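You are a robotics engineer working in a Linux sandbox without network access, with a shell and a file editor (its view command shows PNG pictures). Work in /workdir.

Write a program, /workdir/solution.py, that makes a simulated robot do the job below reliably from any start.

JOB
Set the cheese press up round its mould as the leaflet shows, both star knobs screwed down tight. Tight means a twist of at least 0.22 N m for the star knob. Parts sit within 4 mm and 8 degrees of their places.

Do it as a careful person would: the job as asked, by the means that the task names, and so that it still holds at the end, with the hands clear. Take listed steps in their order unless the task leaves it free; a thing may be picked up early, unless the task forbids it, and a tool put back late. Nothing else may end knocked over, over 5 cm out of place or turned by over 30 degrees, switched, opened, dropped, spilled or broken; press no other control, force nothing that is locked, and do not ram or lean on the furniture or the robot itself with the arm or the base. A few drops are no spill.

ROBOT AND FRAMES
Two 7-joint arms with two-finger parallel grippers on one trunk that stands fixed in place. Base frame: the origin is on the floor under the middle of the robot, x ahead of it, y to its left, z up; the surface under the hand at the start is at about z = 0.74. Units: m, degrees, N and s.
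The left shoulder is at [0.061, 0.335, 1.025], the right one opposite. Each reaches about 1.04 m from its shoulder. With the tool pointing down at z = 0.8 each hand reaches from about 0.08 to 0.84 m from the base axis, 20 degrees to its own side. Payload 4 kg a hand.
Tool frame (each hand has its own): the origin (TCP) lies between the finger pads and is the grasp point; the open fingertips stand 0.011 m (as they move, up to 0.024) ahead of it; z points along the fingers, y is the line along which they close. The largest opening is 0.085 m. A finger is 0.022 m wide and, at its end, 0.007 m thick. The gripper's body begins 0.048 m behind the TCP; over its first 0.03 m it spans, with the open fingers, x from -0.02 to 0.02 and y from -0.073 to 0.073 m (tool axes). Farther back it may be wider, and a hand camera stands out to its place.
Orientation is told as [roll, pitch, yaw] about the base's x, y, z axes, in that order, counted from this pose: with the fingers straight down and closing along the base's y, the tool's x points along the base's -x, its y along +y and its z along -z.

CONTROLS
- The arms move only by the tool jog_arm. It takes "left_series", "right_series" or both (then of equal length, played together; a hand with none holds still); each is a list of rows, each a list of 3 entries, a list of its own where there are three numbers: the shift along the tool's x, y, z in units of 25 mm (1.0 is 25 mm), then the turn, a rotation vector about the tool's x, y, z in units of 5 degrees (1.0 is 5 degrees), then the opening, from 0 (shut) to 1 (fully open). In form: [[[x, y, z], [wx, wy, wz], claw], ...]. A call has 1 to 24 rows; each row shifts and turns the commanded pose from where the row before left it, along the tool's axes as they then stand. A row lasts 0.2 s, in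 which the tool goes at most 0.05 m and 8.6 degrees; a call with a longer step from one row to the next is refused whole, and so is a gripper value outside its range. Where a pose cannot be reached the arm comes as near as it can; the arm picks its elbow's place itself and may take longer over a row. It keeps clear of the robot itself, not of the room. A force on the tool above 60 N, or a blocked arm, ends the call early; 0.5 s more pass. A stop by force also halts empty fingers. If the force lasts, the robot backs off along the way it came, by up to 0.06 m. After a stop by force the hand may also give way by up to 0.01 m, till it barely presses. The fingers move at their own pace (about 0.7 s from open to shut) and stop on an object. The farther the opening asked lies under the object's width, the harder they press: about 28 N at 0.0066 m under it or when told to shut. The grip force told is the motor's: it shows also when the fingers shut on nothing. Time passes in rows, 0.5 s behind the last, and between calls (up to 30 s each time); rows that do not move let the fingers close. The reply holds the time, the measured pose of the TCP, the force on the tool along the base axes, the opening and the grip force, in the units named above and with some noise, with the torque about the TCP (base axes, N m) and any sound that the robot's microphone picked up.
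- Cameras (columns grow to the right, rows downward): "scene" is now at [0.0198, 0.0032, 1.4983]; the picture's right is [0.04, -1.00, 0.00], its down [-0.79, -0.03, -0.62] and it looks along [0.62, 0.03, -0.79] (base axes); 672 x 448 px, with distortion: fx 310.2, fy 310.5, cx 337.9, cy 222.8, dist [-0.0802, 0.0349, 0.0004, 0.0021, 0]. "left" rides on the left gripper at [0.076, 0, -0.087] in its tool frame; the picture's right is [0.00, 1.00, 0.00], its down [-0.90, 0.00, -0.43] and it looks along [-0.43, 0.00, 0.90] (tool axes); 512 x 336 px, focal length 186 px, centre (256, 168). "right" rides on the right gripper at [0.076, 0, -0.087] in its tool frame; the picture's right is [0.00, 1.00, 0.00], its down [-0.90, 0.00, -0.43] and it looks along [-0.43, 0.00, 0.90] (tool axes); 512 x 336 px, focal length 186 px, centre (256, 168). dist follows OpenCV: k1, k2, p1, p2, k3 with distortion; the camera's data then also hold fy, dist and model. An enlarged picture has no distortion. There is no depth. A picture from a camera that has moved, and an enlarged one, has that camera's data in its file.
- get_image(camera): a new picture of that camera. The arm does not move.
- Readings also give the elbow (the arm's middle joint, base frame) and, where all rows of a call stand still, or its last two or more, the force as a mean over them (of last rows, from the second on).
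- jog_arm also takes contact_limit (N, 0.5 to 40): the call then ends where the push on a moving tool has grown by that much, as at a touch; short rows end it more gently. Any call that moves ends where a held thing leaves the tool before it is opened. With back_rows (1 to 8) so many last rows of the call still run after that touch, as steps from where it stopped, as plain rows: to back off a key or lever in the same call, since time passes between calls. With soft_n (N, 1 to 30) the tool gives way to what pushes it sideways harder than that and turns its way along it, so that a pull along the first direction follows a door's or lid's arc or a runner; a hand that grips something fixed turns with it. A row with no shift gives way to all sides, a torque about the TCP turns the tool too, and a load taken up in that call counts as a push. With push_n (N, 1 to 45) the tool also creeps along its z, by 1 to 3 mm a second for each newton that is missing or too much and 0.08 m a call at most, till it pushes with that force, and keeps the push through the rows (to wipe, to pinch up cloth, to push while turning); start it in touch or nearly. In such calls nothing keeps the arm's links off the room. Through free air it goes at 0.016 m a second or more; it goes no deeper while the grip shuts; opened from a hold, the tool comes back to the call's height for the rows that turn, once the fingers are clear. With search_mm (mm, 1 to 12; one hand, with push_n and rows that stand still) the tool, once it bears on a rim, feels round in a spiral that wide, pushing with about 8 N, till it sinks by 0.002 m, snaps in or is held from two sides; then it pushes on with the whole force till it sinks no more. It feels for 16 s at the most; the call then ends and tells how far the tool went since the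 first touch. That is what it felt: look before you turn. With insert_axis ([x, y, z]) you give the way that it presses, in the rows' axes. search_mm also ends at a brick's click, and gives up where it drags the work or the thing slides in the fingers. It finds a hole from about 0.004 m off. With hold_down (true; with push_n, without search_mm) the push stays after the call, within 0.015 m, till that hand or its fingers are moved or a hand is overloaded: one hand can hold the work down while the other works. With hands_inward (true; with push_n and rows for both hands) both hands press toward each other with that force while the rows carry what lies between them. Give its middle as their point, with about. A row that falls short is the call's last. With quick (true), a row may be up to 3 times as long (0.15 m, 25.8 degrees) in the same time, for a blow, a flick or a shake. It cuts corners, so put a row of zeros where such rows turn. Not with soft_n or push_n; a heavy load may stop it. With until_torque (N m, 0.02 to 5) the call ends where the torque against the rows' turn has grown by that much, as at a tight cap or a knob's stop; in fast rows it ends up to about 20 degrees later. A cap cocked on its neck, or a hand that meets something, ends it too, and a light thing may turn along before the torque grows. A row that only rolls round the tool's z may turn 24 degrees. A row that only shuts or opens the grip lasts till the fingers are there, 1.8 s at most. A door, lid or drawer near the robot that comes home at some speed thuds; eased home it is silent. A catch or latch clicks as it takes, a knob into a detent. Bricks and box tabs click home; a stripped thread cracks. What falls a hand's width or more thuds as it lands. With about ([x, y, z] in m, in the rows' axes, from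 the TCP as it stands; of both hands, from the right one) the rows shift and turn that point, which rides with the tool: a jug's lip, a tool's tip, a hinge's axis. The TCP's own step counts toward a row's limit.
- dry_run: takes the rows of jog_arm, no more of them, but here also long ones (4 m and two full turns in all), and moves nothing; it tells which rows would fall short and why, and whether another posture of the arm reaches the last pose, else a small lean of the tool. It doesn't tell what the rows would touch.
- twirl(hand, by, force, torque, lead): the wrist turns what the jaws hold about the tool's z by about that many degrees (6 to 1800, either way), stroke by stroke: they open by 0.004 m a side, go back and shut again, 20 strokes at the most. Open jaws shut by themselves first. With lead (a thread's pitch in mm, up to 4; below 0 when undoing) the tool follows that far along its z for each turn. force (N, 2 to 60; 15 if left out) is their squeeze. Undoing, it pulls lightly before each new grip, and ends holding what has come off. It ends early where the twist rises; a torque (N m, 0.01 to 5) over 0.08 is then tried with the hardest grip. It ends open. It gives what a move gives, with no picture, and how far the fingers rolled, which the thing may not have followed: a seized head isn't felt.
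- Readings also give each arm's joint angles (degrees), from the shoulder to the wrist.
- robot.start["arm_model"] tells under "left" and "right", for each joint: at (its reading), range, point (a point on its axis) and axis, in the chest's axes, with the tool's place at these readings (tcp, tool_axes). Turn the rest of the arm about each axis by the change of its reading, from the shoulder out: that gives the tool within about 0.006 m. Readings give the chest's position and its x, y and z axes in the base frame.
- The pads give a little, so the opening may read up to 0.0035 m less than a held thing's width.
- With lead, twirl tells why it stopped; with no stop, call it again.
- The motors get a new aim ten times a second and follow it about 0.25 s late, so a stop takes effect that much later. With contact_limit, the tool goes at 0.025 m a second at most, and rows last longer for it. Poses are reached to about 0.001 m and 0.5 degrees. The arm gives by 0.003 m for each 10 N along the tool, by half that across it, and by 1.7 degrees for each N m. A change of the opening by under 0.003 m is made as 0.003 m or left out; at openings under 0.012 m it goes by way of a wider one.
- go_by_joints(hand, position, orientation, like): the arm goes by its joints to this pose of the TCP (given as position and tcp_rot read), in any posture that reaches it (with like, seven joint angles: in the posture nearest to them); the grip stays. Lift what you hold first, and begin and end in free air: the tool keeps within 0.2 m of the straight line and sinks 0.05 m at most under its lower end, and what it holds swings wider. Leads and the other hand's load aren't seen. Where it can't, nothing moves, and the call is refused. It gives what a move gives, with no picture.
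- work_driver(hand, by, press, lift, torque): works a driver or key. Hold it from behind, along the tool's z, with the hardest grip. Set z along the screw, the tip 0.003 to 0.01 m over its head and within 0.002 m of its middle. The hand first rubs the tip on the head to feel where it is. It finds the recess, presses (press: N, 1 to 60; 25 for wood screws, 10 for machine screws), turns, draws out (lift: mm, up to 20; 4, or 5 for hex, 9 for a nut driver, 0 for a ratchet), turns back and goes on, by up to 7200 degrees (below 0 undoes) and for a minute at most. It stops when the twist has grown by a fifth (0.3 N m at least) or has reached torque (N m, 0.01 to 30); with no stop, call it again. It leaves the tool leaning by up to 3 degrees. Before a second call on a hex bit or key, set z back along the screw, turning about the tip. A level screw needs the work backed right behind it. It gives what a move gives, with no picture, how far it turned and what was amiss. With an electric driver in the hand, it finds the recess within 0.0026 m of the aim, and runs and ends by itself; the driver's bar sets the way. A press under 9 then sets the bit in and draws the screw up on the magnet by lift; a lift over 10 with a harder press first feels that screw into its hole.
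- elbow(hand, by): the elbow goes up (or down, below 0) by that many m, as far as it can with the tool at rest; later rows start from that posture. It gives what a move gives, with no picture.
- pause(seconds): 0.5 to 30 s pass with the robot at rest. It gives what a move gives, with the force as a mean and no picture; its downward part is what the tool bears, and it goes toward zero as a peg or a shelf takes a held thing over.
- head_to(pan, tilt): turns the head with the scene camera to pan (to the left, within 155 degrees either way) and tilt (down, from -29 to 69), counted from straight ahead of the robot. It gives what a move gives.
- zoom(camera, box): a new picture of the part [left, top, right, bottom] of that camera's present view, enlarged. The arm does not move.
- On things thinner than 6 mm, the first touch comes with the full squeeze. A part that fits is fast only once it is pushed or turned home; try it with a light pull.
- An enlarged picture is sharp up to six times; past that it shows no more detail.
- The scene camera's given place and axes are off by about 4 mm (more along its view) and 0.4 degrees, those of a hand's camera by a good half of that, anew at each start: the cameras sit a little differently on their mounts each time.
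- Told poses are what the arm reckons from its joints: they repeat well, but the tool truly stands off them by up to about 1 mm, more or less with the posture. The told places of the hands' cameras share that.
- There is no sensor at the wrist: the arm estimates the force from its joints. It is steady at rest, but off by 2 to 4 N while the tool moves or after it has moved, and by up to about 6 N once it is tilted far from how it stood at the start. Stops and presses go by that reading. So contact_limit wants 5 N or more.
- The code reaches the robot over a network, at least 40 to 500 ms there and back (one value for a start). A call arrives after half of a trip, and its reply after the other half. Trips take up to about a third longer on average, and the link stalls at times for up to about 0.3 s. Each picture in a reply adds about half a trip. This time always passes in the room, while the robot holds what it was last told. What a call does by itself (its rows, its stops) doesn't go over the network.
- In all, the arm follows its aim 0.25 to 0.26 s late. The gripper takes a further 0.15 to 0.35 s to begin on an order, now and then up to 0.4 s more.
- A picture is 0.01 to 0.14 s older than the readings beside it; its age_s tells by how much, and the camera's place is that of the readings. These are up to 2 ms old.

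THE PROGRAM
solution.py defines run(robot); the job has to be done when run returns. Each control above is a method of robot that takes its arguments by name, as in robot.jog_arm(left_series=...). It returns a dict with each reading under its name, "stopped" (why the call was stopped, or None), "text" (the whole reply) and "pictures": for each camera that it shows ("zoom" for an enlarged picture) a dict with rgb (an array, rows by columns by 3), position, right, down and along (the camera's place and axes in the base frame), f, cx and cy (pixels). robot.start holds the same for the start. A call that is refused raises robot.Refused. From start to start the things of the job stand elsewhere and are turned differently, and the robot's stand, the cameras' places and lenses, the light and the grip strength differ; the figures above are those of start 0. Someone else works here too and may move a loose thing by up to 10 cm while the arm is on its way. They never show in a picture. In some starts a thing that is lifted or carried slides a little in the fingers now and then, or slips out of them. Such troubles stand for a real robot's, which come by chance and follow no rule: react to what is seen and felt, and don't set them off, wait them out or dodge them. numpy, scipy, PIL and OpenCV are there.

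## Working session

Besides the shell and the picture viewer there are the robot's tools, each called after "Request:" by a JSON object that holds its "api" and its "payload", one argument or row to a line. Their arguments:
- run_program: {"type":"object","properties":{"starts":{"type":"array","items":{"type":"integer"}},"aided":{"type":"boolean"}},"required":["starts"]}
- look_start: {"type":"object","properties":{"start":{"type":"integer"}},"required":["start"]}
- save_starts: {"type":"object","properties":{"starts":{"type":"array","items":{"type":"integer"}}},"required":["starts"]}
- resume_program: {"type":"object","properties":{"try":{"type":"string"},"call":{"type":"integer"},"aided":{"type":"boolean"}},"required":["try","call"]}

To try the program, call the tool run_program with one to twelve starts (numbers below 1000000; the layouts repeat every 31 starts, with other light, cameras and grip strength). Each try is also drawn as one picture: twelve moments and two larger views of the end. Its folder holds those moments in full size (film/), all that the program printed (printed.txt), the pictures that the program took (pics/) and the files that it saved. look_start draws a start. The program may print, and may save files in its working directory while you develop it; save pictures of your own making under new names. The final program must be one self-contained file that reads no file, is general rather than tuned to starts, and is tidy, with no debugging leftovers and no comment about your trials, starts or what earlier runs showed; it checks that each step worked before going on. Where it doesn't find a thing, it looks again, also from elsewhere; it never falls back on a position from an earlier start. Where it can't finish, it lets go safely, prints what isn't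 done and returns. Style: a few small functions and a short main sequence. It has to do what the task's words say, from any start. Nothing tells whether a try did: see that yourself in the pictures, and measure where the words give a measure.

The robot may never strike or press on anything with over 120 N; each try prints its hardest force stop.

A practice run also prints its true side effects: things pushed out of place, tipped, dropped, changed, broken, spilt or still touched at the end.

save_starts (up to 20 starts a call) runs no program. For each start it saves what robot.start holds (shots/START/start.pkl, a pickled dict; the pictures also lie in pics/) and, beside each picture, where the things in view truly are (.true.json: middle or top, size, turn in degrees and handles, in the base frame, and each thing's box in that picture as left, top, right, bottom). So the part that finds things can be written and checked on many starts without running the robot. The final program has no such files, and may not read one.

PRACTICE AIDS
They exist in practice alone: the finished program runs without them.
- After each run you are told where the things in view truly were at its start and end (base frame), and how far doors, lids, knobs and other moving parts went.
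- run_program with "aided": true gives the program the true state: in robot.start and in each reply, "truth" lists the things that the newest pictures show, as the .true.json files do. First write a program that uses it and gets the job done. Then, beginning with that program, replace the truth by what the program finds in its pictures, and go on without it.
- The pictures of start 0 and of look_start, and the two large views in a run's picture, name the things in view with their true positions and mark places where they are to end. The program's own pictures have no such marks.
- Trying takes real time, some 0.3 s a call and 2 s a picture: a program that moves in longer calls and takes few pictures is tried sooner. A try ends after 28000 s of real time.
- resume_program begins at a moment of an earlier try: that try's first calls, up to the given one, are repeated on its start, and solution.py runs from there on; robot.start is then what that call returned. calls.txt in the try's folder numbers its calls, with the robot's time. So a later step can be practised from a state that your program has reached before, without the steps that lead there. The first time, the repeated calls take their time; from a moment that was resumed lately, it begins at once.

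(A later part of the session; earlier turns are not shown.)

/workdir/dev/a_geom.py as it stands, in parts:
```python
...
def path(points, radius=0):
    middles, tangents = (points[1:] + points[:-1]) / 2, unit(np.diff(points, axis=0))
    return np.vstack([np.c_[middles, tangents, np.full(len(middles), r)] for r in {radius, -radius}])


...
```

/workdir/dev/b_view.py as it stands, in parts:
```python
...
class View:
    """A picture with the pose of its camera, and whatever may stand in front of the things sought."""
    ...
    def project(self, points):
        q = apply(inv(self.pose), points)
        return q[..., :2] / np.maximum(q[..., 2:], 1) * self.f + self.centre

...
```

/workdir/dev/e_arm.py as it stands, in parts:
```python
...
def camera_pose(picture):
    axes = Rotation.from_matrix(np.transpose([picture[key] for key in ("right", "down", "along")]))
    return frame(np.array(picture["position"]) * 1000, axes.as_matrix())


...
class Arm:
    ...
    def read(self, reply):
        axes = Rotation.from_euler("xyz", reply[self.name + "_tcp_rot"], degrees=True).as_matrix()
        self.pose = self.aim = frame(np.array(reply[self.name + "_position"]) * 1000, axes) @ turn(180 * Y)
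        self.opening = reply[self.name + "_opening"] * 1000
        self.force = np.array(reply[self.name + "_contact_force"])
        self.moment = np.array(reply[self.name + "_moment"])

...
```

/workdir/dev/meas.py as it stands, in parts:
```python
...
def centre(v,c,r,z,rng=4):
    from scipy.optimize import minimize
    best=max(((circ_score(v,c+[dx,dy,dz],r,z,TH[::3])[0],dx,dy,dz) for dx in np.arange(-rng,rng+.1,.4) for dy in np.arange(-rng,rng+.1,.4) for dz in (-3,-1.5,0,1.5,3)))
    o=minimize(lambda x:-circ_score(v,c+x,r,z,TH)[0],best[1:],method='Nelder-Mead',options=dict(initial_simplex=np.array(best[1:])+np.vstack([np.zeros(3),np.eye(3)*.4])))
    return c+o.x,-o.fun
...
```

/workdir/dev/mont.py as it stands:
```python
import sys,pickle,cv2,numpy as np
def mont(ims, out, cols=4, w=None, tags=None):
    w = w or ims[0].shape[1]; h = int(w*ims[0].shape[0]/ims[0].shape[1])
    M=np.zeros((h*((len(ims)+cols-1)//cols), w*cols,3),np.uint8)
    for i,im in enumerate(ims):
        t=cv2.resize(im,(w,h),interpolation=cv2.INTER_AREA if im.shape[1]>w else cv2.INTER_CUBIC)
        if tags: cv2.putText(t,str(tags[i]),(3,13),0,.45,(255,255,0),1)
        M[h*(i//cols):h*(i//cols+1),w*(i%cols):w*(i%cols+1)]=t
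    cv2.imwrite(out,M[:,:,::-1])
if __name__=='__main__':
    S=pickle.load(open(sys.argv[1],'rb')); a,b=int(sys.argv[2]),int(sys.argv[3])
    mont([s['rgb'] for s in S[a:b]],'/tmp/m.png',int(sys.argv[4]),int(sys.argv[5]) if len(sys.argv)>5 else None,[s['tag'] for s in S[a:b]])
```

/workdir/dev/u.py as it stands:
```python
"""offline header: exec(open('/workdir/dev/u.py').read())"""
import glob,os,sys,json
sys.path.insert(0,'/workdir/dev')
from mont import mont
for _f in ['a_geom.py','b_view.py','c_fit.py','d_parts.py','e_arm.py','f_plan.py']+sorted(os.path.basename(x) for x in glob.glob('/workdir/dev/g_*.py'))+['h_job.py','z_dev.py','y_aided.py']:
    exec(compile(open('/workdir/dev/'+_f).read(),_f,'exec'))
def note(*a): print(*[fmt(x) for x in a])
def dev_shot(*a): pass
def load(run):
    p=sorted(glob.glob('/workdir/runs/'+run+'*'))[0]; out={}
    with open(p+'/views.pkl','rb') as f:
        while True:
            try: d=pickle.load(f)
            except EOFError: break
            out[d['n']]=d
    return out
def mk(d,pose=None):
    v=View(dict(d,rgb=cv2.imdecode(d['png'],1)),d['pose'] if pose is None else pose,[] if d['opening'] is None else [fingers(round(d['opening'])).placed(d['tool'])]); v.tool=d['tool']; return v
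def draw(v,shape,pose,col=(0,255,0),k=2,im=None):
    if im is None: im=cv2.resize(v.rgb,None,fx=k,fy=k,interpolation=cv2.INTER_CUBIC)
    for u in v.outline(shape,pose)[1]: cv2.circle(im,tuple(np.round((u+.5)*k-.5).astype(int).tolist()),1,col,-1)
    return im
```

Request:
{"api": "run_program", "payload": {
  "starts": [0,1,2,3,4,5,6,7,8,9,11],
  "aided": true
}}

```text
start 0: the program ran to its end; ended at 24 s after 15 calls; force stops 0; side effects: none; picture: runs/016_start0/film.png
truly, at the start (base frame, m): cheese press base middle [0.635, -0.01, 0.834], turned -90.0 degrees; whey tray middle [0.466, 0.377, 0.76], turned -50.0 degrees; filled cheese mould middle [0.68, -0.195, 0.775], turned -90.0 degrees; blue follower disc middle [0.698, -0.375, 0.766], turned -165.0 degrees; pusher block middle [0.777, 0.307, 0.757], turned -40.0 degrees; pale pressure bar middle [0.533, -0.01, 0.765], turned -90.0 degrees; red gauge pin middle [0.59, -0.2, 0.782], turned -90.0 degrees; spring cup middle [0.481, 0.211, 0.755], turned -147.0 degrees; steel spring middle [0.598, 0.289, 0.765], turned 6.0 degrees; spring cup middle [0.471, -0.164, 0.755], turned 101.0 degrees; steel spring middle [0.629, -0.386, 0.765], turned -93.0 degrees; dark top bar middle [0.43, -0.087, 0.752], turned -95.0 degrees; star knob middle [0.575, 0.132, 0.759], turned 117.0 degrees; star knob middle [0.533, -0.411, 0.751], turned 110.0 degrees; grey parts board middle [0.595, -0.01, 0.752], turned -90.0 degrees; cheese press leaflet middle [0.871, -0.014, 0.873], turned -89.0 degrees
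truly, at the end (base frame, m): cheese press base middle [0.635, -0.01, 0.834], turned -90.0 degrees; whey tray middle [0.466, 0.377, 0.76], turned -50.0 degrees; filled cheese mould middle [0.68, -0.195, 0.775], turned -90.0 degrees; blue follower disc middle [0.698, -0.375, 0.766], turned -165.0 degrees; pusher block middle [0.777, 0.307, 0.757], turned -40.0 degrees; pale pressure bar middle [0.533, -0.01, 0.765], turned -90.0 degrees; red gauge pin middle [0.59, -0.2, 0.782], turned -90.0 degrees; spring cup middle [0.481, 0.211, 0.755], turned -147.0 degrees; steel spring middle [0.598, 0.289, 0.765], turned 6.0 degrees; spring cup middle [0.471, -0.164, 0.755], turned 101.0 degrees; steel spring middle [0.629, -0.386, 0.765], turned -93.0 degrees; dark top bar middle [0.43, -0.087, 0.752], turned -95.0 degrees; star knob middle [0.575, 0.132, 0.759], turned 117.0 degrees; star knob middle [0.533, -0.411, 0.751], turned 110.0 degrees

start 1: the program ran to its end; ended at 29 s after 15 calls; force stops 0; side effects: none; picture: runs/016_start1/film.png
truly, at the start (base frame, m): cheese press base middle [0.599, -0.056, 0.834], turned 95.0 degrees; whey tray middle [0.615, 0.142, 0.76], turned -90.0 degrees; filled cheese mould middle [0.626, -0.228, 0.775], turned -90.0 degrees; blue follower disc middle [0.601, -0.441, 0.764], turned 100.0 degrees; pusher block middle [0.715, 0.217, 0.757], turned 54.0 degrees; pale pressure bar middle [0.478, -0.043, 0.765], turned -90.0 degrees; red gauge pin middle [0.536, -0.233, 0.782], turned -90.0 degrees; spring cup middle [0.611, 0.341, 0.755], turned -80.0 degrees; steel spring middle [0.462, 0.308, 0.765], turned -4.0 degrees; spring cup middle [0.402, -0.278, 0.755], turned 40.0 degrees; steel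 spring middle [0.672, -0.369, 0.765], turned 129.0 degrees; dark top bar middle [0.422, 0.041, 0.762], turned -91.0 degrees; star knob middle [0.514, 0.256, 0.759], turned 116.0 degrees; star knob middle [0.459, -0.311, 0.759], turned -176.0 degrees; grey parts board middle [0.54, -0.043, 0.752], turned -90.0 degrees; cheese press leaflet middle [0.821, -0.058, 0.873], turned -88.0 degrees
truly, at the end (base frame, m): cheese press base middle [0.599, -0.056, 0.834], turned 95.0 degrees; whey tray middle [0.615, 0.142, 0.76], turned -90.0 degrees; filled cheese mould middle [0.626, -0.228, 0.775], turned -90.0 degrees; blue follower disc middle [0.601, -0.441, 0.764], turned 100.0 degrees; pusher block middle [0.715, 0.217, 0.757], turned 54.0 degrees; pale pressure bar middle [0.478, -0.043, 0.765], turned -90.0 degrees; red gauge pin middle [0.536, -0.233, 0.782], turned -90.0 degrees; spring cup middle [0.611, 0.341, 0.755], turned -80.0 degrees; steel spring middle [0.462, 0.308, 0.765], turned -4.0 degrees; spring cup middle [0.402, -0.278, 0.755], turned 40.0 degrees; steel spring middle [0.672, -0.369, 0.765], turned 129.0 degrees; dark top bar middle [0.422, 0.041, 0.762], turned -91.0 degrees; star knob middle [0.514, 0.256, 0.759], turned 116.0 degrees; star knob middle [0.459, -0.311, 0.759], turned -176.0 degrees

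start 2: the program ran to its end; ended at 14 s after 15 calls; force stops 0; side effects: none; picture: runs/016_start2/film.png
truly, at the start (base frame, m): cheese press base middle [0.619, -0.031, 0.834], turned -92.0 degrees; whey tray middle [0.659, 0.153, 0.76], turned -92.0 degrees; filled cheese mould middle [0.679, -0.186, 0.775], turned -93.0 degrees; blue follower disc middle [0.622, -0.296, 0.766], turned -116.0 degrees; pusher block middle [0.793, 0.233, 0.757], turned 137.0 degrees; pale pressure bar middle [0.517, -0.028, 0.765], turned -92.0 degrees; red gauge pin middle [0.568, -0.219, 0.782], turned -92.0 degrees; spring cup middle [0.432, -0.161, 0.755], turned 30.0 degrees; steel spring middle [0.58, 0.171, 0.765], turned -79.0 degrees; spring cup middle [0.594, -0.183, 0.755], turned 166.0 degrees; steel spring middle [0.519, -0.336, 0.765], turned -75.0 degrees; dark top bar middle [0.42, 0.054, 0.751], turned 88.0 degrees; star knob middle [0.583, 0.32, 0.759], turned -84.0 degrees; star knob middle [0.527, -0.396, 0.759], turned 32.0 degrees; grey parts board middle [0.579, -0.03, 0.752], turned -92.0 degrees
truly, at the end (base frame, m): cheese press base middle [0.619, -0.031, 0.834], turned -92.0 degrees; whey tray middle [0.659, 0.153, 0.76], turned -92.0 degrees; filled cheese mould middle [0.679, -0.186, 0.775], turned -93.0 degrees; blue follower disc middle [0.622, -0.296, 0.766], turned -116.0 degrees; pusher block middle [0.793, 0.233, 0.757], turned 137.0 degrees; pale pressure bar middle [0.517, -0.028, 0.765], turned -92.0 degrees; red gauge pin middle [0.568, -0.219, 0.782], turned -92.0 degrees; spring cup middle [0.432, -0.161, 0.755], turned 30.0 degrees; steel spring middle [0.58, 0.171, 0.765], turned -79.0 degrees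; spring cup middle [0.594, -0.183, 0.755], turned 166.0 degrees; steel spring middle [0.519, -0.336, 0.765], turned -75.0 degrees; dark top bar middle [0.42, 0.054, 0.751], turned 88.0 degrees; star knob middle [0.583, 0.32, 0.759], turned -84.0 degrees; star knob middle [0.527, -0.396, 0.759], turned 32.0 degrees

start 3: the program ran to its end; ended at 12 s after 15 calls; force stops 0; side effects: none; picture: runs/016_start3/film.png
truly, at the start (base frame, m): cheese press base middle [0.567, 0.049, 0.834], turned -89.0 degrees; whey tray middle [0.404, 0.287, 0.76], turned -91.0 degrees; filled cheese mould middle [0.722, -0.245, 0.765], turned -127.0 degrees; blue follower disc middle [0.58, -0.232, 0.766], turned -13.0 degrees; pusher block middle [0.64, 0.431, 0.767], turned -59.0 degrees; pale pressure bar middle [0.465, 0.047, 0.765], turned -89.0 degrees; red gauge pin middle [0.524, -0.142, 0.782], turned -89.0 degrees; spring cup middle [0.429, 0.42, 0.755], turned -97.0 degrees; steel spring middle [0.475, 0.396, 0.765], turned 5.0 degrees; spring cup middle [0.464, -0.16, 0.755], turned 15.0 degrees; steel spring middle [0.584, -0.373, 0.751], turned -175.0 degrees; dark top bar middle [0.382, -0.049, 0.756], turned -85.0 degrees; star knob middle [0.569, 0.424, 0.759], turned -59.0 degrees; star knob middle [0.519, -0.333, 0.759], turned 55.0 degrees; grey parts board middle [0.527, 0.048, 0.752], turned -89.0 degrees; cheese press leaflet middle [0.824, 0.068, 0.873], turned -90.0 degrees
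truly, at the end (base frame, m): cheese press base middle [0.567, 0.049, 0.834], turned -89.0 degrees; whey tray middle [0.404, 0.287, 0.76], turned -91.0 degrees; filled cheese mould middle [0.722, -0.245, 0.765], turned -127.0 degrees; blue follower disc middle [0.58, -0.232, 0.766], turned -13.0 degrees; pusher block middle [0.64, 0.431, 0.767], turned -59.0 degrees; pale pressure bar middle [0.465, 0.047, 0.765], turned -89.0 degrees; red gauge pin middle [0.524, -0.142, 0.782], turned -89.0 degrees; spring cup middle [0.429, 0.42, 0.755], turned -97.0 degrees; steel spring middle [0.475, 0.396, 0.765], turned 5.0 degrees; spring cup middle [0.464, -0.16, 0.755], turned 15.0 degrees; steel spring middle [0.584, -0.373, 0.751], turned -175.0 degrees; dark top bar middle [0.382, -0.049, 0.756], turned -85.0 degrees; star knob middle [0.569, 0.424, 0.759], turned -59.0 degrees; star knob middle [0.519, -0.333, 0.759], turned 55.0 degrees

start 4: the program ran to its end; ended at 17 s after 15 calls; force stops 0; side effects: none; picture: runs/016_start4/film.png
truly, at the start (base frame, m): cheese press base middle [0.679, 0.054, 0.834], turned -90.0 degrees; whey tray middle [0.681, 0.251, 0.76], turned 20.0 degrees; filled cheese mould middle [0.723, -0.132, 0.775], turned -90.0 degrees; blue follower disc middle [0.507, -0.27, 0.766], turned -4.0 degrees; pusher block middle [0.801, 0.35, 0.764], turned 9.0 degrees; pale pressure bar middle [0.577, 0.054, 0.765], turned -90.0 degrees; red gauge pin middle [0.633, -0.136, 0.782], turned -90.0 degrees; spring cup middle [0.486, 0.249, 0.753], turned -54.0 degrees; steel spring middle [0.573, 0.273, 0.765], turned -15.0 degrees; spring cup middle [0.594, -0.124, 0.755], turned 36.0 degrees; steel spring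 middle [0.543, -0.201, 0.765], turned 27.0 degrees; dark top bar middle [0.524, 0.055, 0.764], turned -90.0 degrees; star knob middle [0.48, 0.298, 0.751], turned 86.0 degrees; star knob middle [0.588, -0.314, 0.759], turned 143.0 degrees; grey parts board middle [0.639, 0.054, 0.752], turned -90.0 degrees
truly, at the end (base frame, m): cheese press base middle [0.679, 0.054, 0.834], turned -90.0 degrees; whey tray middle [0.681, 0.251, 0.76], turned 20.0 degrees; filled cheese mould middle [0.723, -0.132, 0.775], turned -90.0 degrees; blue follower disc middle [0.507, -0.27, 0.766], turned -4.0 degrees; pusher block middle [0.801, 0.35, 0.764], turned 9.0 degrees; pale pressure bar middle [0.577, 0.054, 0.765], turned -90.0 degrees; red gauge pin middle [0.633, -0.136, 0.782], turned -90.0 degrees; spring cup middle [0.486, 0.249, 0.753], turned -54.0 degrees; steel spring middle [0.573, 0.273, 0.765], turned -15.0 degrees; spring cup middle [0.594, -0.124, 0.755], turned 36.0 degrees; steel spring middle [0.543, -0.201, 0.765], turned 27.0 degrees; dark top bar middle [0.524, 0.055, 0.764], turned -90.0 degrees; star knob middle [0.48, 0.298, 0.751], turned 86.0 degrees; star knob middle [0.588, -0.314, 0.759], turned 143.0 degrees

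start 5: the program ran to its end; ended at 13 s after 15 calls; force stops 0; side effects: none; picture: runs/016_start5/film.png
truly, at the start (base frame, m): cheese press base middle [0.735, 0.07, 0.834], turned -90.0 degrees; whey tray middle [0.77, 0.255, 0.76], turned -90.0 degrees; filled cheese mould middle [0.78, -0.115, 0.775], turned -90.0 degrees; blue follower disc middle [0.712, -0.24, 0.766], turned -10.0 degrees; pusher block middle [0.771, 0.423, 0.767], turned 141.0 degrees; pale pressure bar middle [0.633, 0.069, 0.765], turned -90.0 degrees; red gauge pin middle [0.69, -0.121, 0.782], turned -90.0 degrees; spring cup middle [0.687, 0.301, 0.755], turned -64.0 degrees; steel spring middle [0.661, 0.405, 0.765], turned -17.0 degrees; spring cup middle [0.653, -0.134, 0.755], turned 47.0 degrees; steel spring middle [0.785, -0.282, 0.765], turned -103.0 degrees; dark top bar middle [0.58, 0.069, 0.764], turned -90.0 degrees; star knob middle [0.582, 0.33, 0.759], turned -131.0 degrees; star knob middle [0.688, -0.331, 0.751], turned 128.0 degrees; grey parts board middle [0.695, 0.069, 0.752], turned -90.0 degrees
truly, at the end (base frame, m): cheese press base middle [0.735, 0.07, 0.834], turned -90.0 degrees; whey tray middle [0.77, 0.255, 0.76], turned -90.0 degrees; filled cheese mould middle [0.78, -0.115, 0.775], turned -90.0 degrees; blue follower disc middle [0.712, -0.24, 0.766], turned -10.0 degrees; pusher block middle [0.771, 0.423, 0.767], turned 141.0 degrees; pale pressure bar middle [0.633, 0.069, 0.765], turned -90.0 degrees; red gauge pin middle [0.69, -0.121, 0.782], turned -90.0 degrees; spring cup middle [0.687, 0.301, 0.755], turned -64.0 degrees; steel spring middle [0.661, 0.405, 0.765], turned -17.0 degrees; spring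 cup middle [0.653, -0.134, 0.755], turned 47.0 degrees; steel spring middle [0.785, -0.282, 0.765], turned -103.0 degrees; dark top bar middle [0.58, 0.069, 0.764], turned -90.0 degrees; star knob middle [0.582, 0.33, 0.759], turned -131.0 degrees; star knob middle [0.688, -0.331, 0.751], turned 128.0 degrees

start 6: the program ran to its end; ended at 27 s after 15 calls; force stops 0; side effects: none; picture: runs/016_start6/film.png
truly, at the start (base frame, m): cheese press base middle [0.687, -0.048, 0.834], turned 87.0 degrees; whey tray middle [0.67, 0.125, 0.76], turned -90.0 degrees; filled cheese mould middle [0.76, -0.366, 0.772], turned 165.0 degrees; blue follower disc middle [0.514, -0.447, 0.766], turned 61.0 degrees; pusher block middle [0.788, 0.196, 0.757], turned -41.0 degrees; pale pressure bar middle [0.533, -0.06, 0.765], turned -90.0 degrees; red gauge pin middle [0.59, -0.25, 0.782], turned -90.0 degrees; spring cup middle [0.439, 0.166, 0.752], turned 102.0 degrees; steel spring middle [0.57, 0.137, 0.765], turned -111.0 degrees; spring cup middle [0.439, -0.272, 0.752], turned -129.0 degrees; steel spring middle [0.601, -0.315, 0.765], turned 18.0 degrees; dark top bar middle [0.423, -0.001, 0.746], turned -89.0 degrees; star knob middle [0.492, 0.2, 0.759], turned 22.0 degrees; star knob middle [0.68, -0.297, 0.759], turned 87.0 degrees; grey parts board middle [0.595, -0.06, 0.752], turned -90.0 degrees
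truly, at the end (base frame, m): cheese press base middle [0.687, -0.048, 0.834], turned 87.0 degrees; whey tray middle [0.67, 0.125, 0.76], turned -90.0 degrees; filled cheese mould middle [0.76, -0.366, 0.772], turned 165.0 degrees; blue follower disc middle [0.514, -0.447, 0.766], turned 61.0 degrees; pusher block middle [0.788, 0.196, 0.757], turned -41.0 degrees; pale pressure bar middle [0.533, -0.06, 0.765], turned -90.0 degrees; red gauge pin middle [0.59, -0.25, 0.782], turned -90.0 degrees; spring cup middle [0.439, 0.166, 0.752], turned 102.0 degrees; steel spring middle [0.57, 0.137, 0.765], turned -111.0 degrees; spring cup middle [0.439, -0.272, 0.752], turned -129.0 degrees; steel spring middle [0.601, -0.315, 0.765], turned 18.0 degrees; dark top bar middle [0.423, -0.001, 0.746], turned -89.0 degrees; star knob middle [0.492, 0.2, 0.759], turned 22.0 degrees; star knob middle [0.68, -0.297, 0.759], turned 87.0 degrees

start 7: the program ran to its end; ended at 17 s after 15 calls; force stops 0; side effects: none; picture: runs/016_start7/film.png
truly, at the start (base frame, m): cheese press base middle [0.585, -0.01, 0.834], turned -90.0 degrees; whey tray middle [0.62, 0.175, 0.76], turned -90.0 degrees; filled cheese mould middle [0.622, -0.185, 0.775], turned 88.0 degrees; blue follower disc middle [0.483, -0.412, 0.763], turned 92.0 degrees; pusher block middle [0.656, 0.32, 0.767], turned 28.0 degrees; pale pressure bar middle [0.483, -0.01, 0.765], turned -90.0 degrees; red gauge pin middle [0.54, -0.2, 0.782], turned -90.0 degrees; spring cup middle [0.416, 0.362, 0.755], turned -92.0 degrees; steel spring middle [0.523, 0.216, 0.765], turned 170.0 degrees; spring cup middle [0.54, -0.161, 0.755], turned 130.0 degrees; steel spring middle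 [0.588, -0.367, 0.765], turned 47.0 degrees; dark top bar middle [0.404, -0.116, 0.756], turned 110.0 degrees; star knob middle [0.581, 0.37, 0.759], turned -56.0 degrees; star knob middle [0.424, -0.288, 0.759], turned 77.0 degrees; grey parts board middle [0.545, -0.01, 0.752], turned -90.0 degrees
truly, at the end (base frame, m): cheese press base middle [0.585, -0.01, 0.834], turned -90.0 degrees; whey tray middle [0.62, 0.175, 0.76], turned -90.0 degrees; filled cheese mould middle [0.622, -0.185, 0.775], turned 88.0 degrees; blue follower disc middle [0.483, -0.412, 0.763], turned 92.0 degrees; pusher block middle [0.656, 0.32, 0.767], turned 28.0 degrees; pale pressure bar middle [0.483, -0.01, 0.765], turned -90.0 degrees; red gauge pin middle [0.54, -0.2, 0.782], turned -90.0 degrees; spring cup middle [0.416, 0.362, 0.755], turned -92.0 degrees; steel spring middle [0.523, 0.216, 0.765], turned 170.0 degrees; spring cup middle [0.54, -0.161, 0.755], turned 130.0 degrees; steel spring middle [0.588, -0.367, 0.765], turned 47.0 degrees; dark top bar middle [0.404, -0.116, 0.756], turned 110.0 degrees; star knob middle [0.581, 0.37, 0.759], turned -56.0 degrees; star knob middle [0.424, -0.288, 0.759], turned 77.0 degrees

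start 8: the program ran to its end; ended at 14 s after 15 calls; force stops 0; side effects: none; picture: runs/016_start8/film.png
truly, at the start (base frame, m): cheese press base middle [0.627, 0.031, 0.834], turned -88.0 degrees; whey tray middle [0.579, 0.363, 0.76], turned 176.0 degrees; filled cheese mould middle [0.677, -0.152, 0.775], turned -88.0 degrees; blue follower disc middle [0.577, -0.351, 0.766], turned 37.0 degrees; pusher block middle [0.788, 0.296, 0.757], turned 88.0 degrees; pale pressure bar middle [0.525, 0.029, 0.765], turned -88.0 degrees; red gauge pin middle [0.587, -0.16, 0.782], turned -88.0 degrees; spring cup middle [0.495, 0.299, 0.755], turned -1.0 degrees; steel spring middle [0.483, -0.003, 0.765], turned 124.0 degrees; spring cup middle [0.545, -0.135, 0.755], turned -148.0 degrees; steel spring middle [0.731, -0.3, 0.765], turned 76.0 degrees; dark top bar middle [0.416, -0.066, 0.746], turned -86.0 degrees; star knob middle [0.553, 0.225, 0.759], turned -157.0 degrees; star knob middle [0.578, -0.26, 0.759], turned -179.0 degrees; grey parts board middle [0.587, 0.03, 0.752], turned -88.0 degrees; cheese press leaflet middle [0.869, -0.041, 0.873], turned -89.0 degrees
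truly, at the end (base frame, m): cheese press base middle [0.627, 0.031, 0.834], turned -88.0 degrees; whey tray middle [0.579, 0.363, 0.76], turned 176.0 degrees; filled cheese mould middle [0.677, -0.152, 0.775], turned -88.0 degrees; blue follower disc middle [0.577, -0.351, 0.766], turned 37.0 degrees; pusher block middle [0.788, 0.296, 0.757], turned 88.0 degrees; pale pressure bar middle [0.525, 0.029, 0.765], turned -88.0 degrees; red gauge pin middle [0.587, -0.16, 0.782], turned -88.0 degrees; spring cup middle [0.495, 0.299, 0.755], turned -1.0 degrees; steel spring middle [0.483, -0.003, 0.765], turned 124.0 degrees; spring cup middle [0.545, -0.135, 0.755], turned -148.0 degrees; steel spring middle [0.731, -0.3, 0.765], turned 76.0 degrees; dark top bar middle [0.416, -0.066, 0.746], turned -86.0 degrees; star knob middle [0.553, 0.225, 0.759], turned -157.0 degrees; star knob middle [0.578, -0.26, 0.759], turned -179.0 degrees

start 9: the program ran to its end; ended at 15 s after 15 calls; force stops 0; side effects: none; picture: runs/016_start9/film.png
truly, at the start (base frame, m): cheese press base middle [0.652, 0.051, 0.834], turned 94.0 degrees; whey tray middle [0.658, 0.233, 0.76], turned -89.0 degrees; filled cheese mould middle [0.78, -0.24, 0.765], turned -10.0 degrees; blue follower disc middle [0.542, -0.322, 0.766], turned 112.0 degrees; pusher block middle [0.783, 0.378, 0.757], turned -33.0 degrees; pale pressure bar middle [0.547, 0.116, 0.763], turned -90.0 degrees; red gauge pin middle [0.584, -0.143, 0.782], turned -89.0 degrees; spring cup middle [0.502, -0.089, 0.755], turned 167.0 degrees; steel spring middle [0.607, 0.426, 0.765], turned -42.0 degrees; spring cup middle [0.449, -0.205, 0.755], turned 92.0 degrees; steel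 spring middle [0.573, -0.23, 0.765], turned -53.0 degrees; dark top bar middle [0.427, -0.04, 0.752], turned 91.0 degrees; star knob middle [0.56, 0.337, 0.759], turned 141.0 degrees; star knob middle [0.624, -0.354, 0.751], turned -30.0 degrees; grey parts board middle [0.586, 0.047, 0.752], turned -89.0 degrees; cheese press leaflet middle [0.855, 0.044, 0.873], turned -90.0 degrees
truly, at the end (base frame, m): cheese press base middle [0.652, 0.051, 0.834], turned 94.0 degrees; whey tray middle [0.658, 0.233, 0.76], turned -89.0 degrees; filled cheese mould middle [0.78, -0.24, 0.765], turned -10.0 degrees; blue follower disc middle [0.542, -0.322, 0.766], turned 112.0 degrees; pusher block middle [0.783, 0.378, 0.757], turned -33.0 degrees; pale pressure bar middle [0.547, 0.116, 0.763], turned -90.0 degrees; red gauge pin middle [0.584, -0.143, 0.782], turned -89.0 degrees; spring cup middle [0.502, -0.089, 0.755], turned 167.0 degrees; steel spring middle [0.607, 0.426, 0.765], turned -42.0 degrees; spring cup middle [0.449, -0.205, 0.755], turned 92.0 degrees; steel spring middle [0.573, -0.23, 0.765], turned -53.0 degrees; dark top bar middle [0.427, -0.04, 0.752], turned 91.0 degrees; star knob middle [0.56, 0.337, 0.759], turned 141.0 degrees; star knob middle [0.624, -0.354, 0.751], turned -30.0 degrees

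start 11: the program ran to its end; ended at 15 s after 15 calls; force stops 0; side effects: none; picture: runs/016_start11/film.png
truly, at the start (base frame, m): cheese press base middle [0.735, 0.09, 0.834], turned -90.0 degrees; whey tray middle [0.77, 0.275, 0.76], turned -90.0 degrees; filled cheese mould middle [0.804, -0.11, 0.775], turned -67.0 degrees; blue follower disc middle [0.601, -0.219, 0.766], turned 23.0 degrees; pusher block middle [0.879, 0.389, 0.757], turned 39.0 degrees; pale pressure bar middle [0.633, 0.09, 0.765], turned -90.0 degrees; red gauge pin middle [0.69, -0.1, 0.782], turned -90.0 degrees; spring cup middle [0.537, 0.285, 0.751], turned 142.0 degrees; steel spring middle [0.663, 0.275, 0.765], turned 71.0 degrees; spring cup middle [0.537, -0.14, 0.751], turned -51.0 degrees; steel spring middle [0.583, -0.142, 0.765], turned -137.0 degrees; dark top bar middle [0.51, 0.121, 0.746], turned -86.0 degrees; star knob middle [0.691, 0.45, 0.759], turned 14.0 degrees; star knob middle [0.757, -0.298, 0.759], turned -48.0 degrees; grey parts board middle [0.695, 0.09, 0.752], turned -90.0 degrees
truly, at the end (base frame, m): cheese press base middle [0.735, 0.09, 0.834], turned -90.0 degrees; whey tray middle [0.77, 0.275, 0.76], turned -90.0 degrees; filled cheese mould middle [0.804, -0.11, 0.775], turned -67.0 degrees; blue follower disc middle [0.601, -0.219, 0.766], turned 23.0 degrees; pusher block middle [0.879, 0.389, 0.757], turned 39.0 degrees; pale pressure bar middle [0.633, 0.09, 0.765], turned -90.0 degrees; red gauge pin middle [0.69, -0.1, 0.782], turned -90.0 degrees; spring cup middle [0.537, 0.285, 0.751], turned 142.0 degrees; steel spring middle [0.663, 0.275, 0.765], turned 71.0 degrees; spring cup middle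 [0.537, -0.14, 0.751], turned -51.0 degrees; steel spring middle [0.583, -0.142, 0.765], turned -137.0 degrees; dark top bar middle [0.51, 0.121, 0.746], turned -86.0 degrees; star knob middle [0.691, 0.45, 0.759], turned 14.0 degrees; star knob middle [0.757, -0.298, 0.759], turned -48.0 degrees
```

```bash
cd /workdir; grep -H calibrated runs/016*/log.txt | cut -c1-120
```

```text
runs/016_start0/log.txt:[0 r1 c1] calibrated left 0.89 [ 1.05 -2.99  3.03 -0.16 -0.05 -0.05]
runs/016_start0/log.txt:[6 r7 c1] calibrated right 0.89 [ 0.71 -1.83  1.81  0.08 -0.06  0.03]
runs/016_start1/log.txt:[0 r2 c1] calibrated left 0.90 [-2.18  1.04 -1.45 -0.14 -0.06  0.03]
runs/016_start1/log.txt:[9 r9 c1] calibrated right 0.87 [ 1.46  0.71 -2.62  0.11  0.18  0.02]
runs/016_start11/log.txt:[0 r3 c1] calibrated left 0.88 [ 0.02  1.05  1.17 -0.05 -0.15  0.08]
runs/016_start11/log.txt:[6 r11 c1] calibrated right 0.90 [-0.05 -0.57  1.08 -0.05 -0.14 -0.04]
runs/016_start2/log.txt:[0 r3 c1] calibrated left 0.91 [-0.94  0.04  2.37  0.16 -0.08 -0.01]
runs/016_start2/log.txt:[7 r12 c1] calibrated right 0.92 [-3.   -1.74  0.76  0.07  0.06 -0.05]
runs/016_start3/log.txt:[0 r4 c1] calibrated left 0.90 [ 1.    0.54 -6.55  0.09  0.04 -0.11]
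runs/016_start3/log.txt:[6 r13 c1] calibrated right 0.91 [-0.47  1.35  0.83 -0.09  0.11  0.1 ]
runs/016_start4/log.txt:[0 r3 c1] calibrated left 0.89 [-0.38 -0.21  2.91  0.15  0.13  0.  ]
runs/016_start4/log.txt:[7 r15 c1] calibrated right 0.90 [-1.35  0.24 -0.44  0.01 -0.12 -0.18]
runs/016_start5/log.txt:[0 r2 c1] calibrated left 0.87 [-3.2   1.69  3.56 -0.12  0.17  0.01]
runs/016_start5/log.txt:[6 r13 c1] calibrated right 0.88 [-0.19 -0.87 -4.3  -0.06  0.09  0.13]
runs/016_start6/log.txt:[0 r2 c1] calibrated left 0.91 [-1.59  0.13  0.88 -0.04 -0.01 -0.07]
runs/016_start6/log.txt:[7 r13 c1] calibrated right 0.88 [ 1.62  0.87 -3.81  0.01  0.11 -0.25]
runs/016_start7/log.txt:[0 r3 c1] calibrated left 0.89 [ 1.11  1.49 -0.81  0.03 -0.03 -0.05]
runs/016_start7/log.txt:[8 r16 c1] calibrated right 0.88 [ 0.73 -3.31 -0.35  0.42  0.04 -0.2 ]
runs/016_start8/log.txt:[0 r3 c1] calibrated left 0.79 [ 0.38  0.35 -4.53  0.14 -0.   -0.24]
runs/016_start8/log.txt:[6 r12 c1] calibrated right 0.88 [ 2.05 -1.69  1.12  0.06 -0.04 -0.1 ]
runs/016_start9/log.txt:[0 r2 c1] calibrated left 0.90 [-3.6   1.07 -0.33  0.13 -0.1   0.05]
runs/016_start9/log.txt:[7 r8 c1] calibrated right 0.90 [-1.86 -0.22 -1.58  0.04  0.24 -0.13]
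```

```bash
cd /workdir; python3 -c "
import sys,glob,cv2,pickle
sys.path.insert(0,'dev')
from mont import mont
d=pickle.load(open('runs/016_start3/survey.pkl','rb'))
print(d['head'],[p['rgb'].shape for p in d['pics']],[p['f'] for p in d['pics']])
P=d['pics']
mont([p['rgb'] for p in P[3:]+P[:3]],'/tmp/m.png',3,672,None)
ims=[]
for s in (0,1,2,4,5,6,7,8,9,11):
    d=pickle.load(open(f'runs/016_start{s}/survey.pkl','rb')); ims.append(d['lens']['rgb'][90:330,90:590]); print(d['head'],d['lens']['position'])
mont(ims,'/tmp/m2.png',3,660,None)
"
```

```text
[4.5, 54.0] [(448, 672, 3), (448, 672, 3), (448, 672, 3), (448, 672, 3), (448, 672, 3), (448, 672, 3)] [1261.5, 1281.2, 1205.8, 1515.3, 1526.9, 1453.9]
[2.4, 52.0] [0.0198 0.0033 1.4983]
[-2.6, 53.2] [ 0.0186 -0.0033  1.4967]
[-0.3, 52.0] [ 2.0000e-02 -4.0000e-04  1.4983e+00]
[-5.2, 46.0] [ 0.0251 -0.0073  1.5066]
[1.0, 46.3] [2.5100e-02 1.4000e-03 1.5061e+00]
[-23.9, 52.6] [ 0.0128 -0.0304  1.4975]
[-6.0, 53.8] [ 0.0177 -0.0077  1.496 ]
[-2.4, 52.2] [ 0.0196 -0.0031  1.4981]
[6.2, 51.7] [0.0198 0.0083 1.4988]
[4.5, 48.3] [0.0232 0.0062 1.5033]
```

View /tmp/m.png

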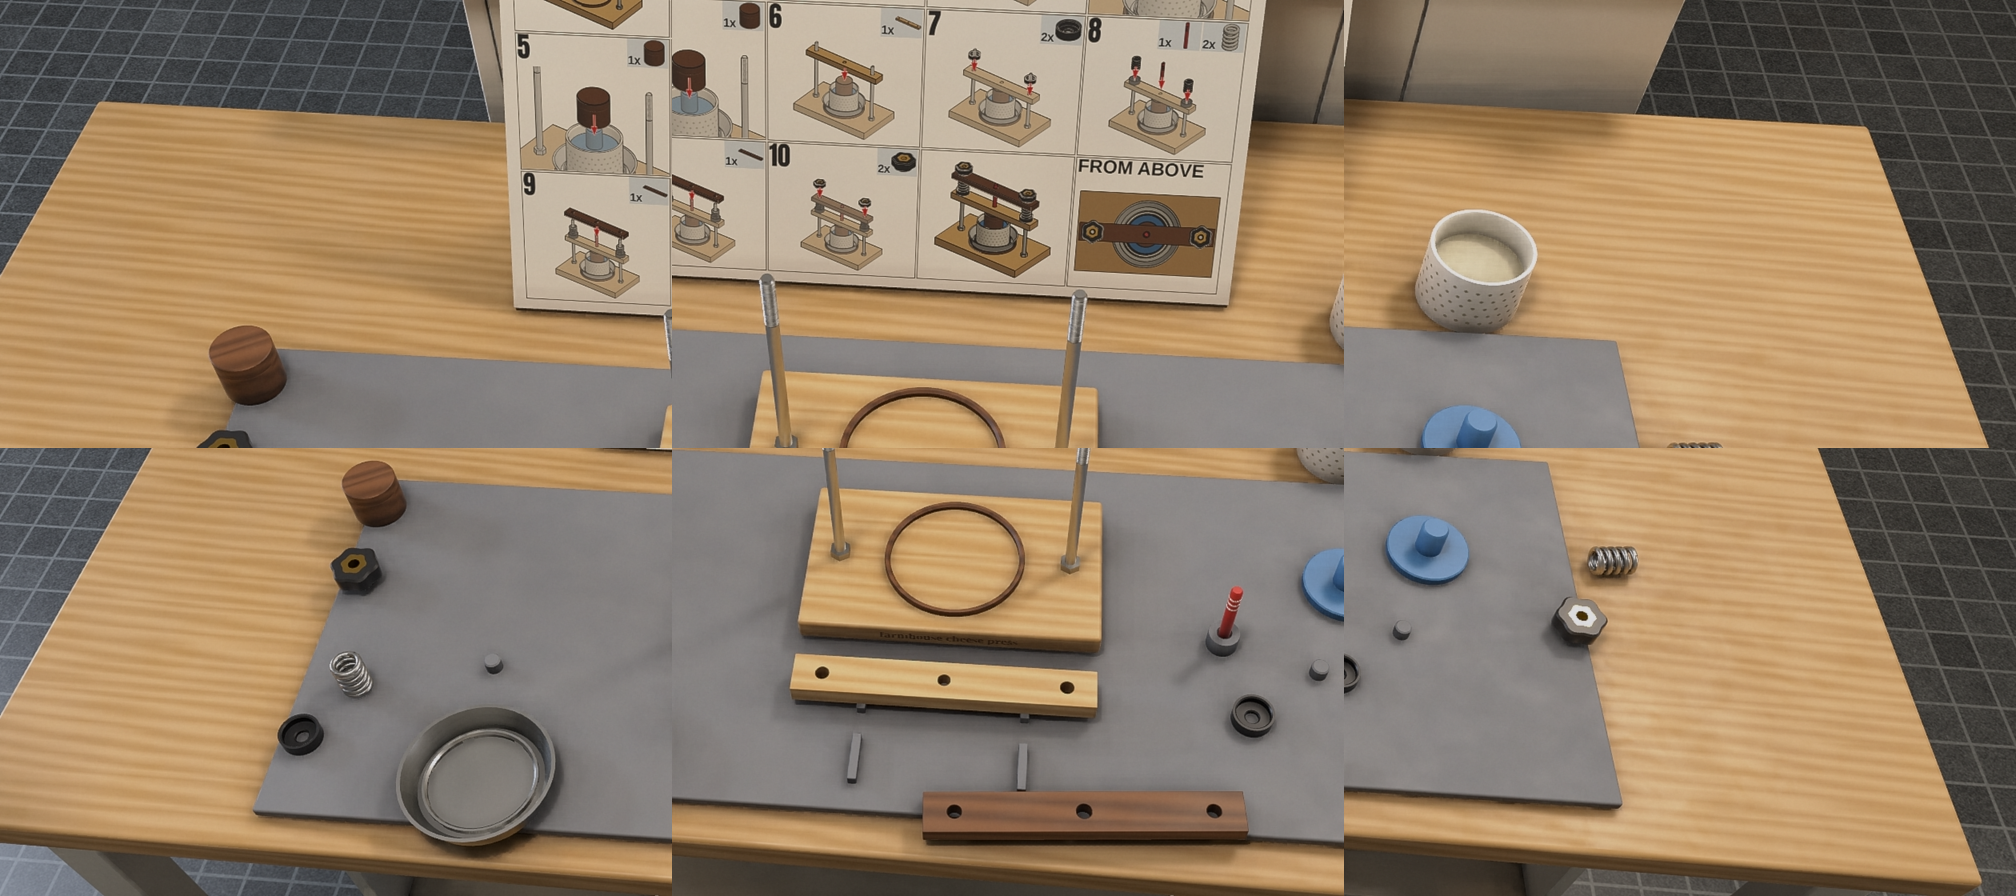

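View /tmp/m2.png

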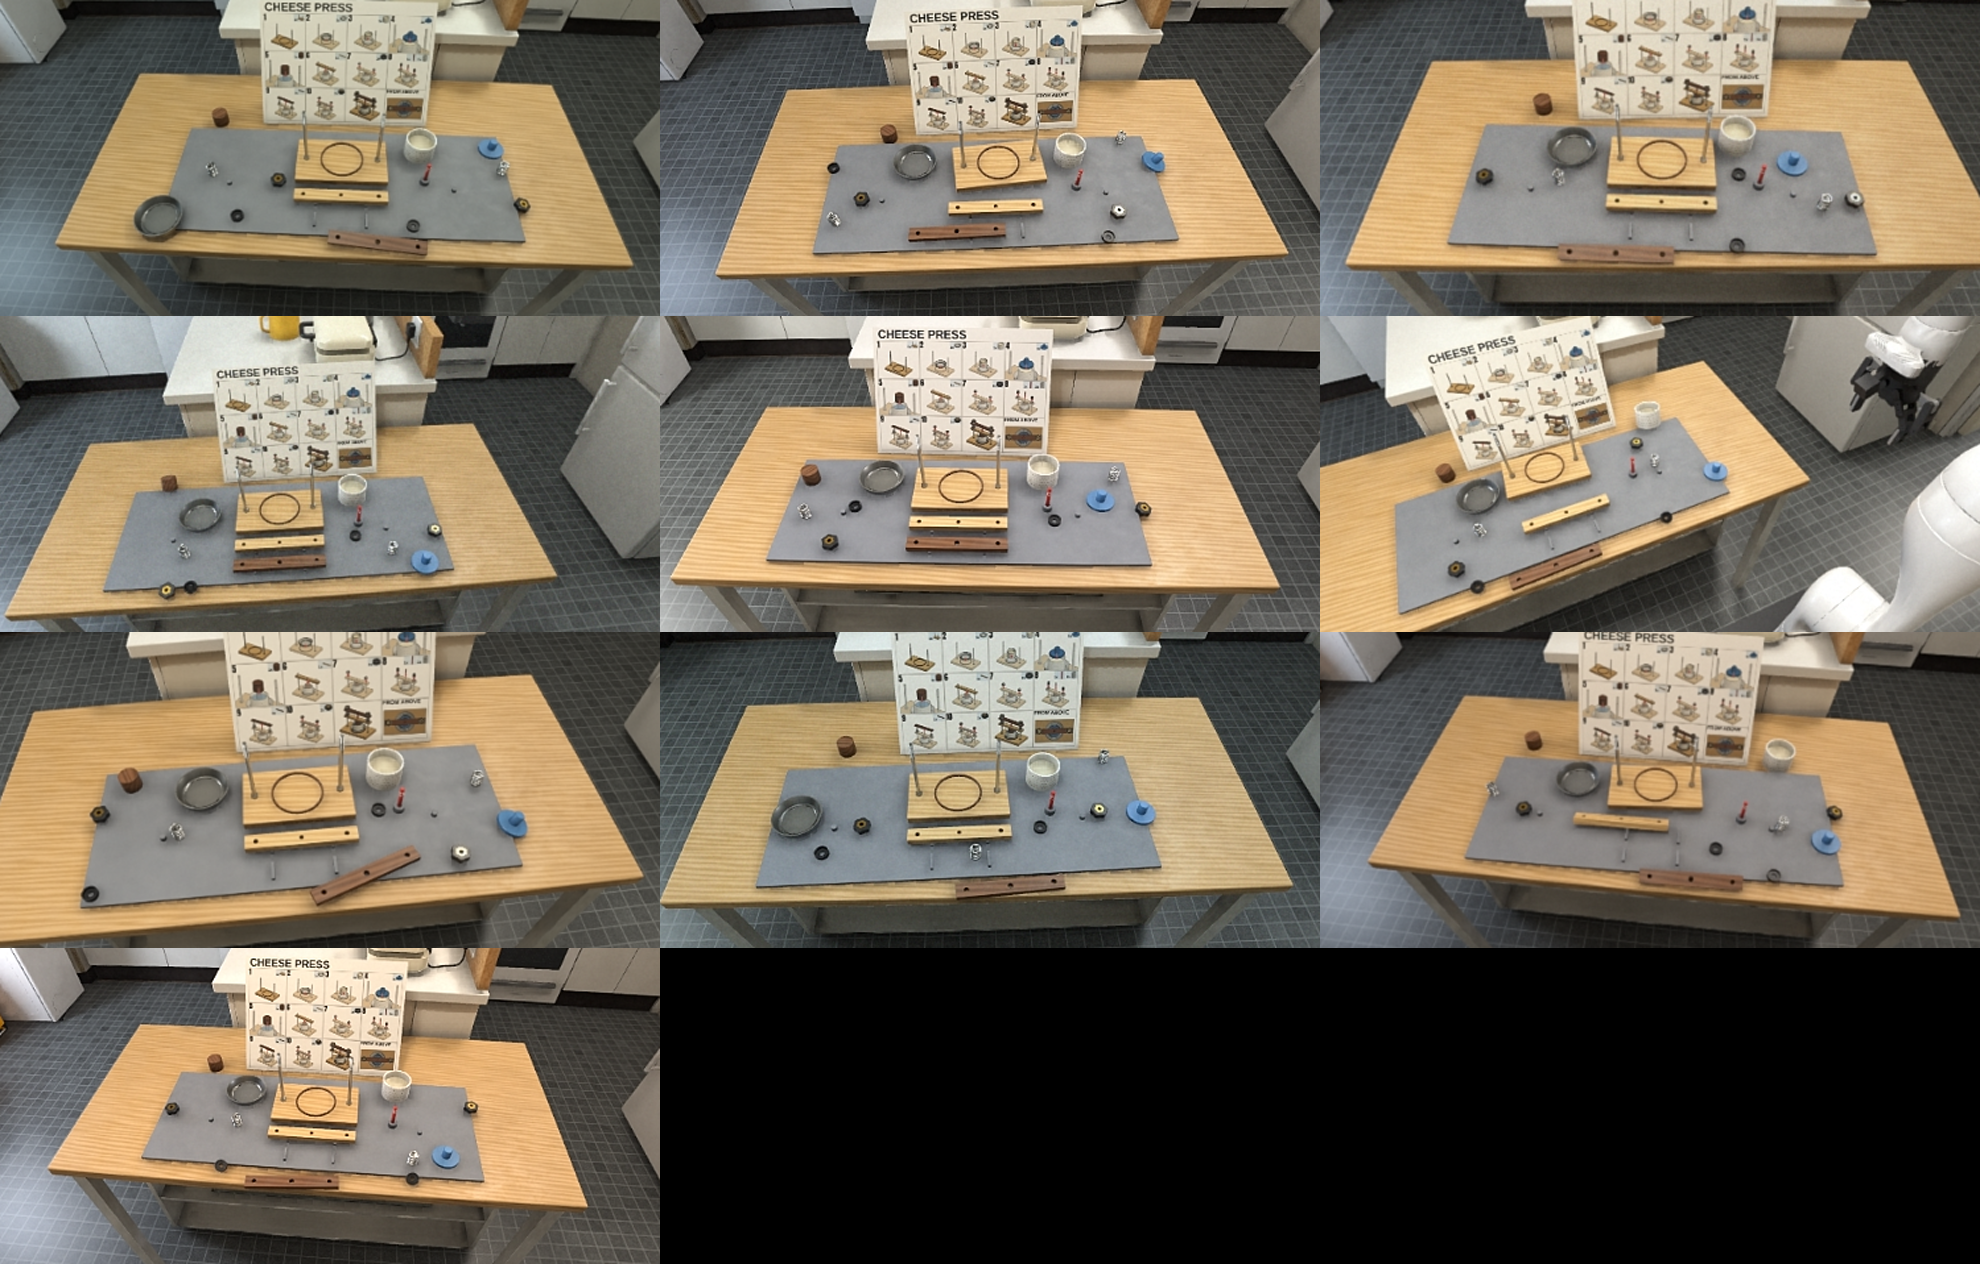

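```bash
cd /workdir; cat > dev/g_find.py <<'EOF'


# ---------------------------------------------------------------- finding things

def stitched(pieces, f=1100, size=(2000, 900), centre=(1000, 400)):
    """One large view put together from enlarged pieces of the same picture."""
    total = np.full((*size[::-1], 4), 1e-6, np.float32)
    for piece in pieces:
        weight = np.outer(*(np.bartlett(n) for n in piece["rgb"].shape[:2]))[..., None]
        scale = f / piece["f"]
        shift = np.subtract(centre, .5) - scale * (np.array([piece["cx"], piece["cy"]]) - .5)
        total += cv2.warpAffine(np.dstack([piece["rgb"] * weight, weight]), np.c_[scale * np.eye(2), shift], size)
    picture = dict(rgb=(total[..., :3] / total[..., 3:]).astype(np.uint8), f=f, cx=centre[0], cy=centre[1])
    return View(picture, camera_pose(pieces[0]))
EOF
cat > dev/s.py <<'EOF'
exec(open('/workdir/dev/u.py').read())
def sload(s,run='016'):
    d=pickle.load(open(f'/workdir/runs/{run}_start{s}/survey.pkl','rb'))
    return d, stitched(d['pics'],size=(2200,1300),centre=(1250 if s==6 else 1100,550))
SS=(0,1,2,3,4,5,6,7,8,9,11)
EOF
cat > /tmp/t2.py <<'EOF'
exec(open('/workdir/dev/s.py').read())
d,v=sload(6)
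for p in d['pics']: print(p['right'],p['along'],p['position'],p['f'],p['cx'],p['cy'])
cv2.imwrite('/tmp/m.png',v.rgb[:,:,::-1])
rows=[]
for s in SS:
    d,v=sload(s); row=[]
    T=sorted([t for t in d['truth'] if 'bar' not in t['name'] and t['name'] not in('cheese press base','grey parts board','cheese press leaflet')],key=lambda t:t['name'])
    for t in T:
        u=v.project(np.array(t['centre'])*1000).astype(int); r=75 if 'tray' in t['name'] else 60 if 'mould' in t['name'] else 45
        row.append(cv2.resize(v.rgb[u[1]-r:u[1]+r,u[0]-r:u[0]+r],(130,130),interpolation=cv2.INTER_CUBIC))
    rows.append(np.hstack(row))
cv2.imwrite('/tmp/m2.png',np.vstack(rows)[:,:,::-1])
EOF
python3 /tmp/t2.py
```

```text
[-0.41 -0.91  0.  ] [ 0.56 -0.25 -0.79] [ 0.01 -0.03  1.5 ] 1023.9 1163.0 -127.1
[-0.41 -0.91  0.  ] [ 0.56 -0.25 -0.79] [ 0.01 -0.03  1.5 ] 1213.2 660.4 47.1
[-0.41 -0.91  0.  ] [ 0.56 -0.25 -0.79] [ 0.01 -0.03  1.5 ] 1380.8 126.9 234.4
[-0.41 -0.91  0.  ] [ 0.56 -0.25 -0.79] [ 0.01 -0.03  1.5 ] 1237.0 1325.5 176.4
[-0.41 -0.91  0.  ] [ 0.56 -0.25 -0.79] [ 0.01 -0.03  1.5 ] 1436.4 829.7 360.1
[-0.41 -0.91  0.  ] [ 0.56 -0.25 -0.79] [ 0.01 -0.03  1.5 ] 1612.4 303.8 546.9
```

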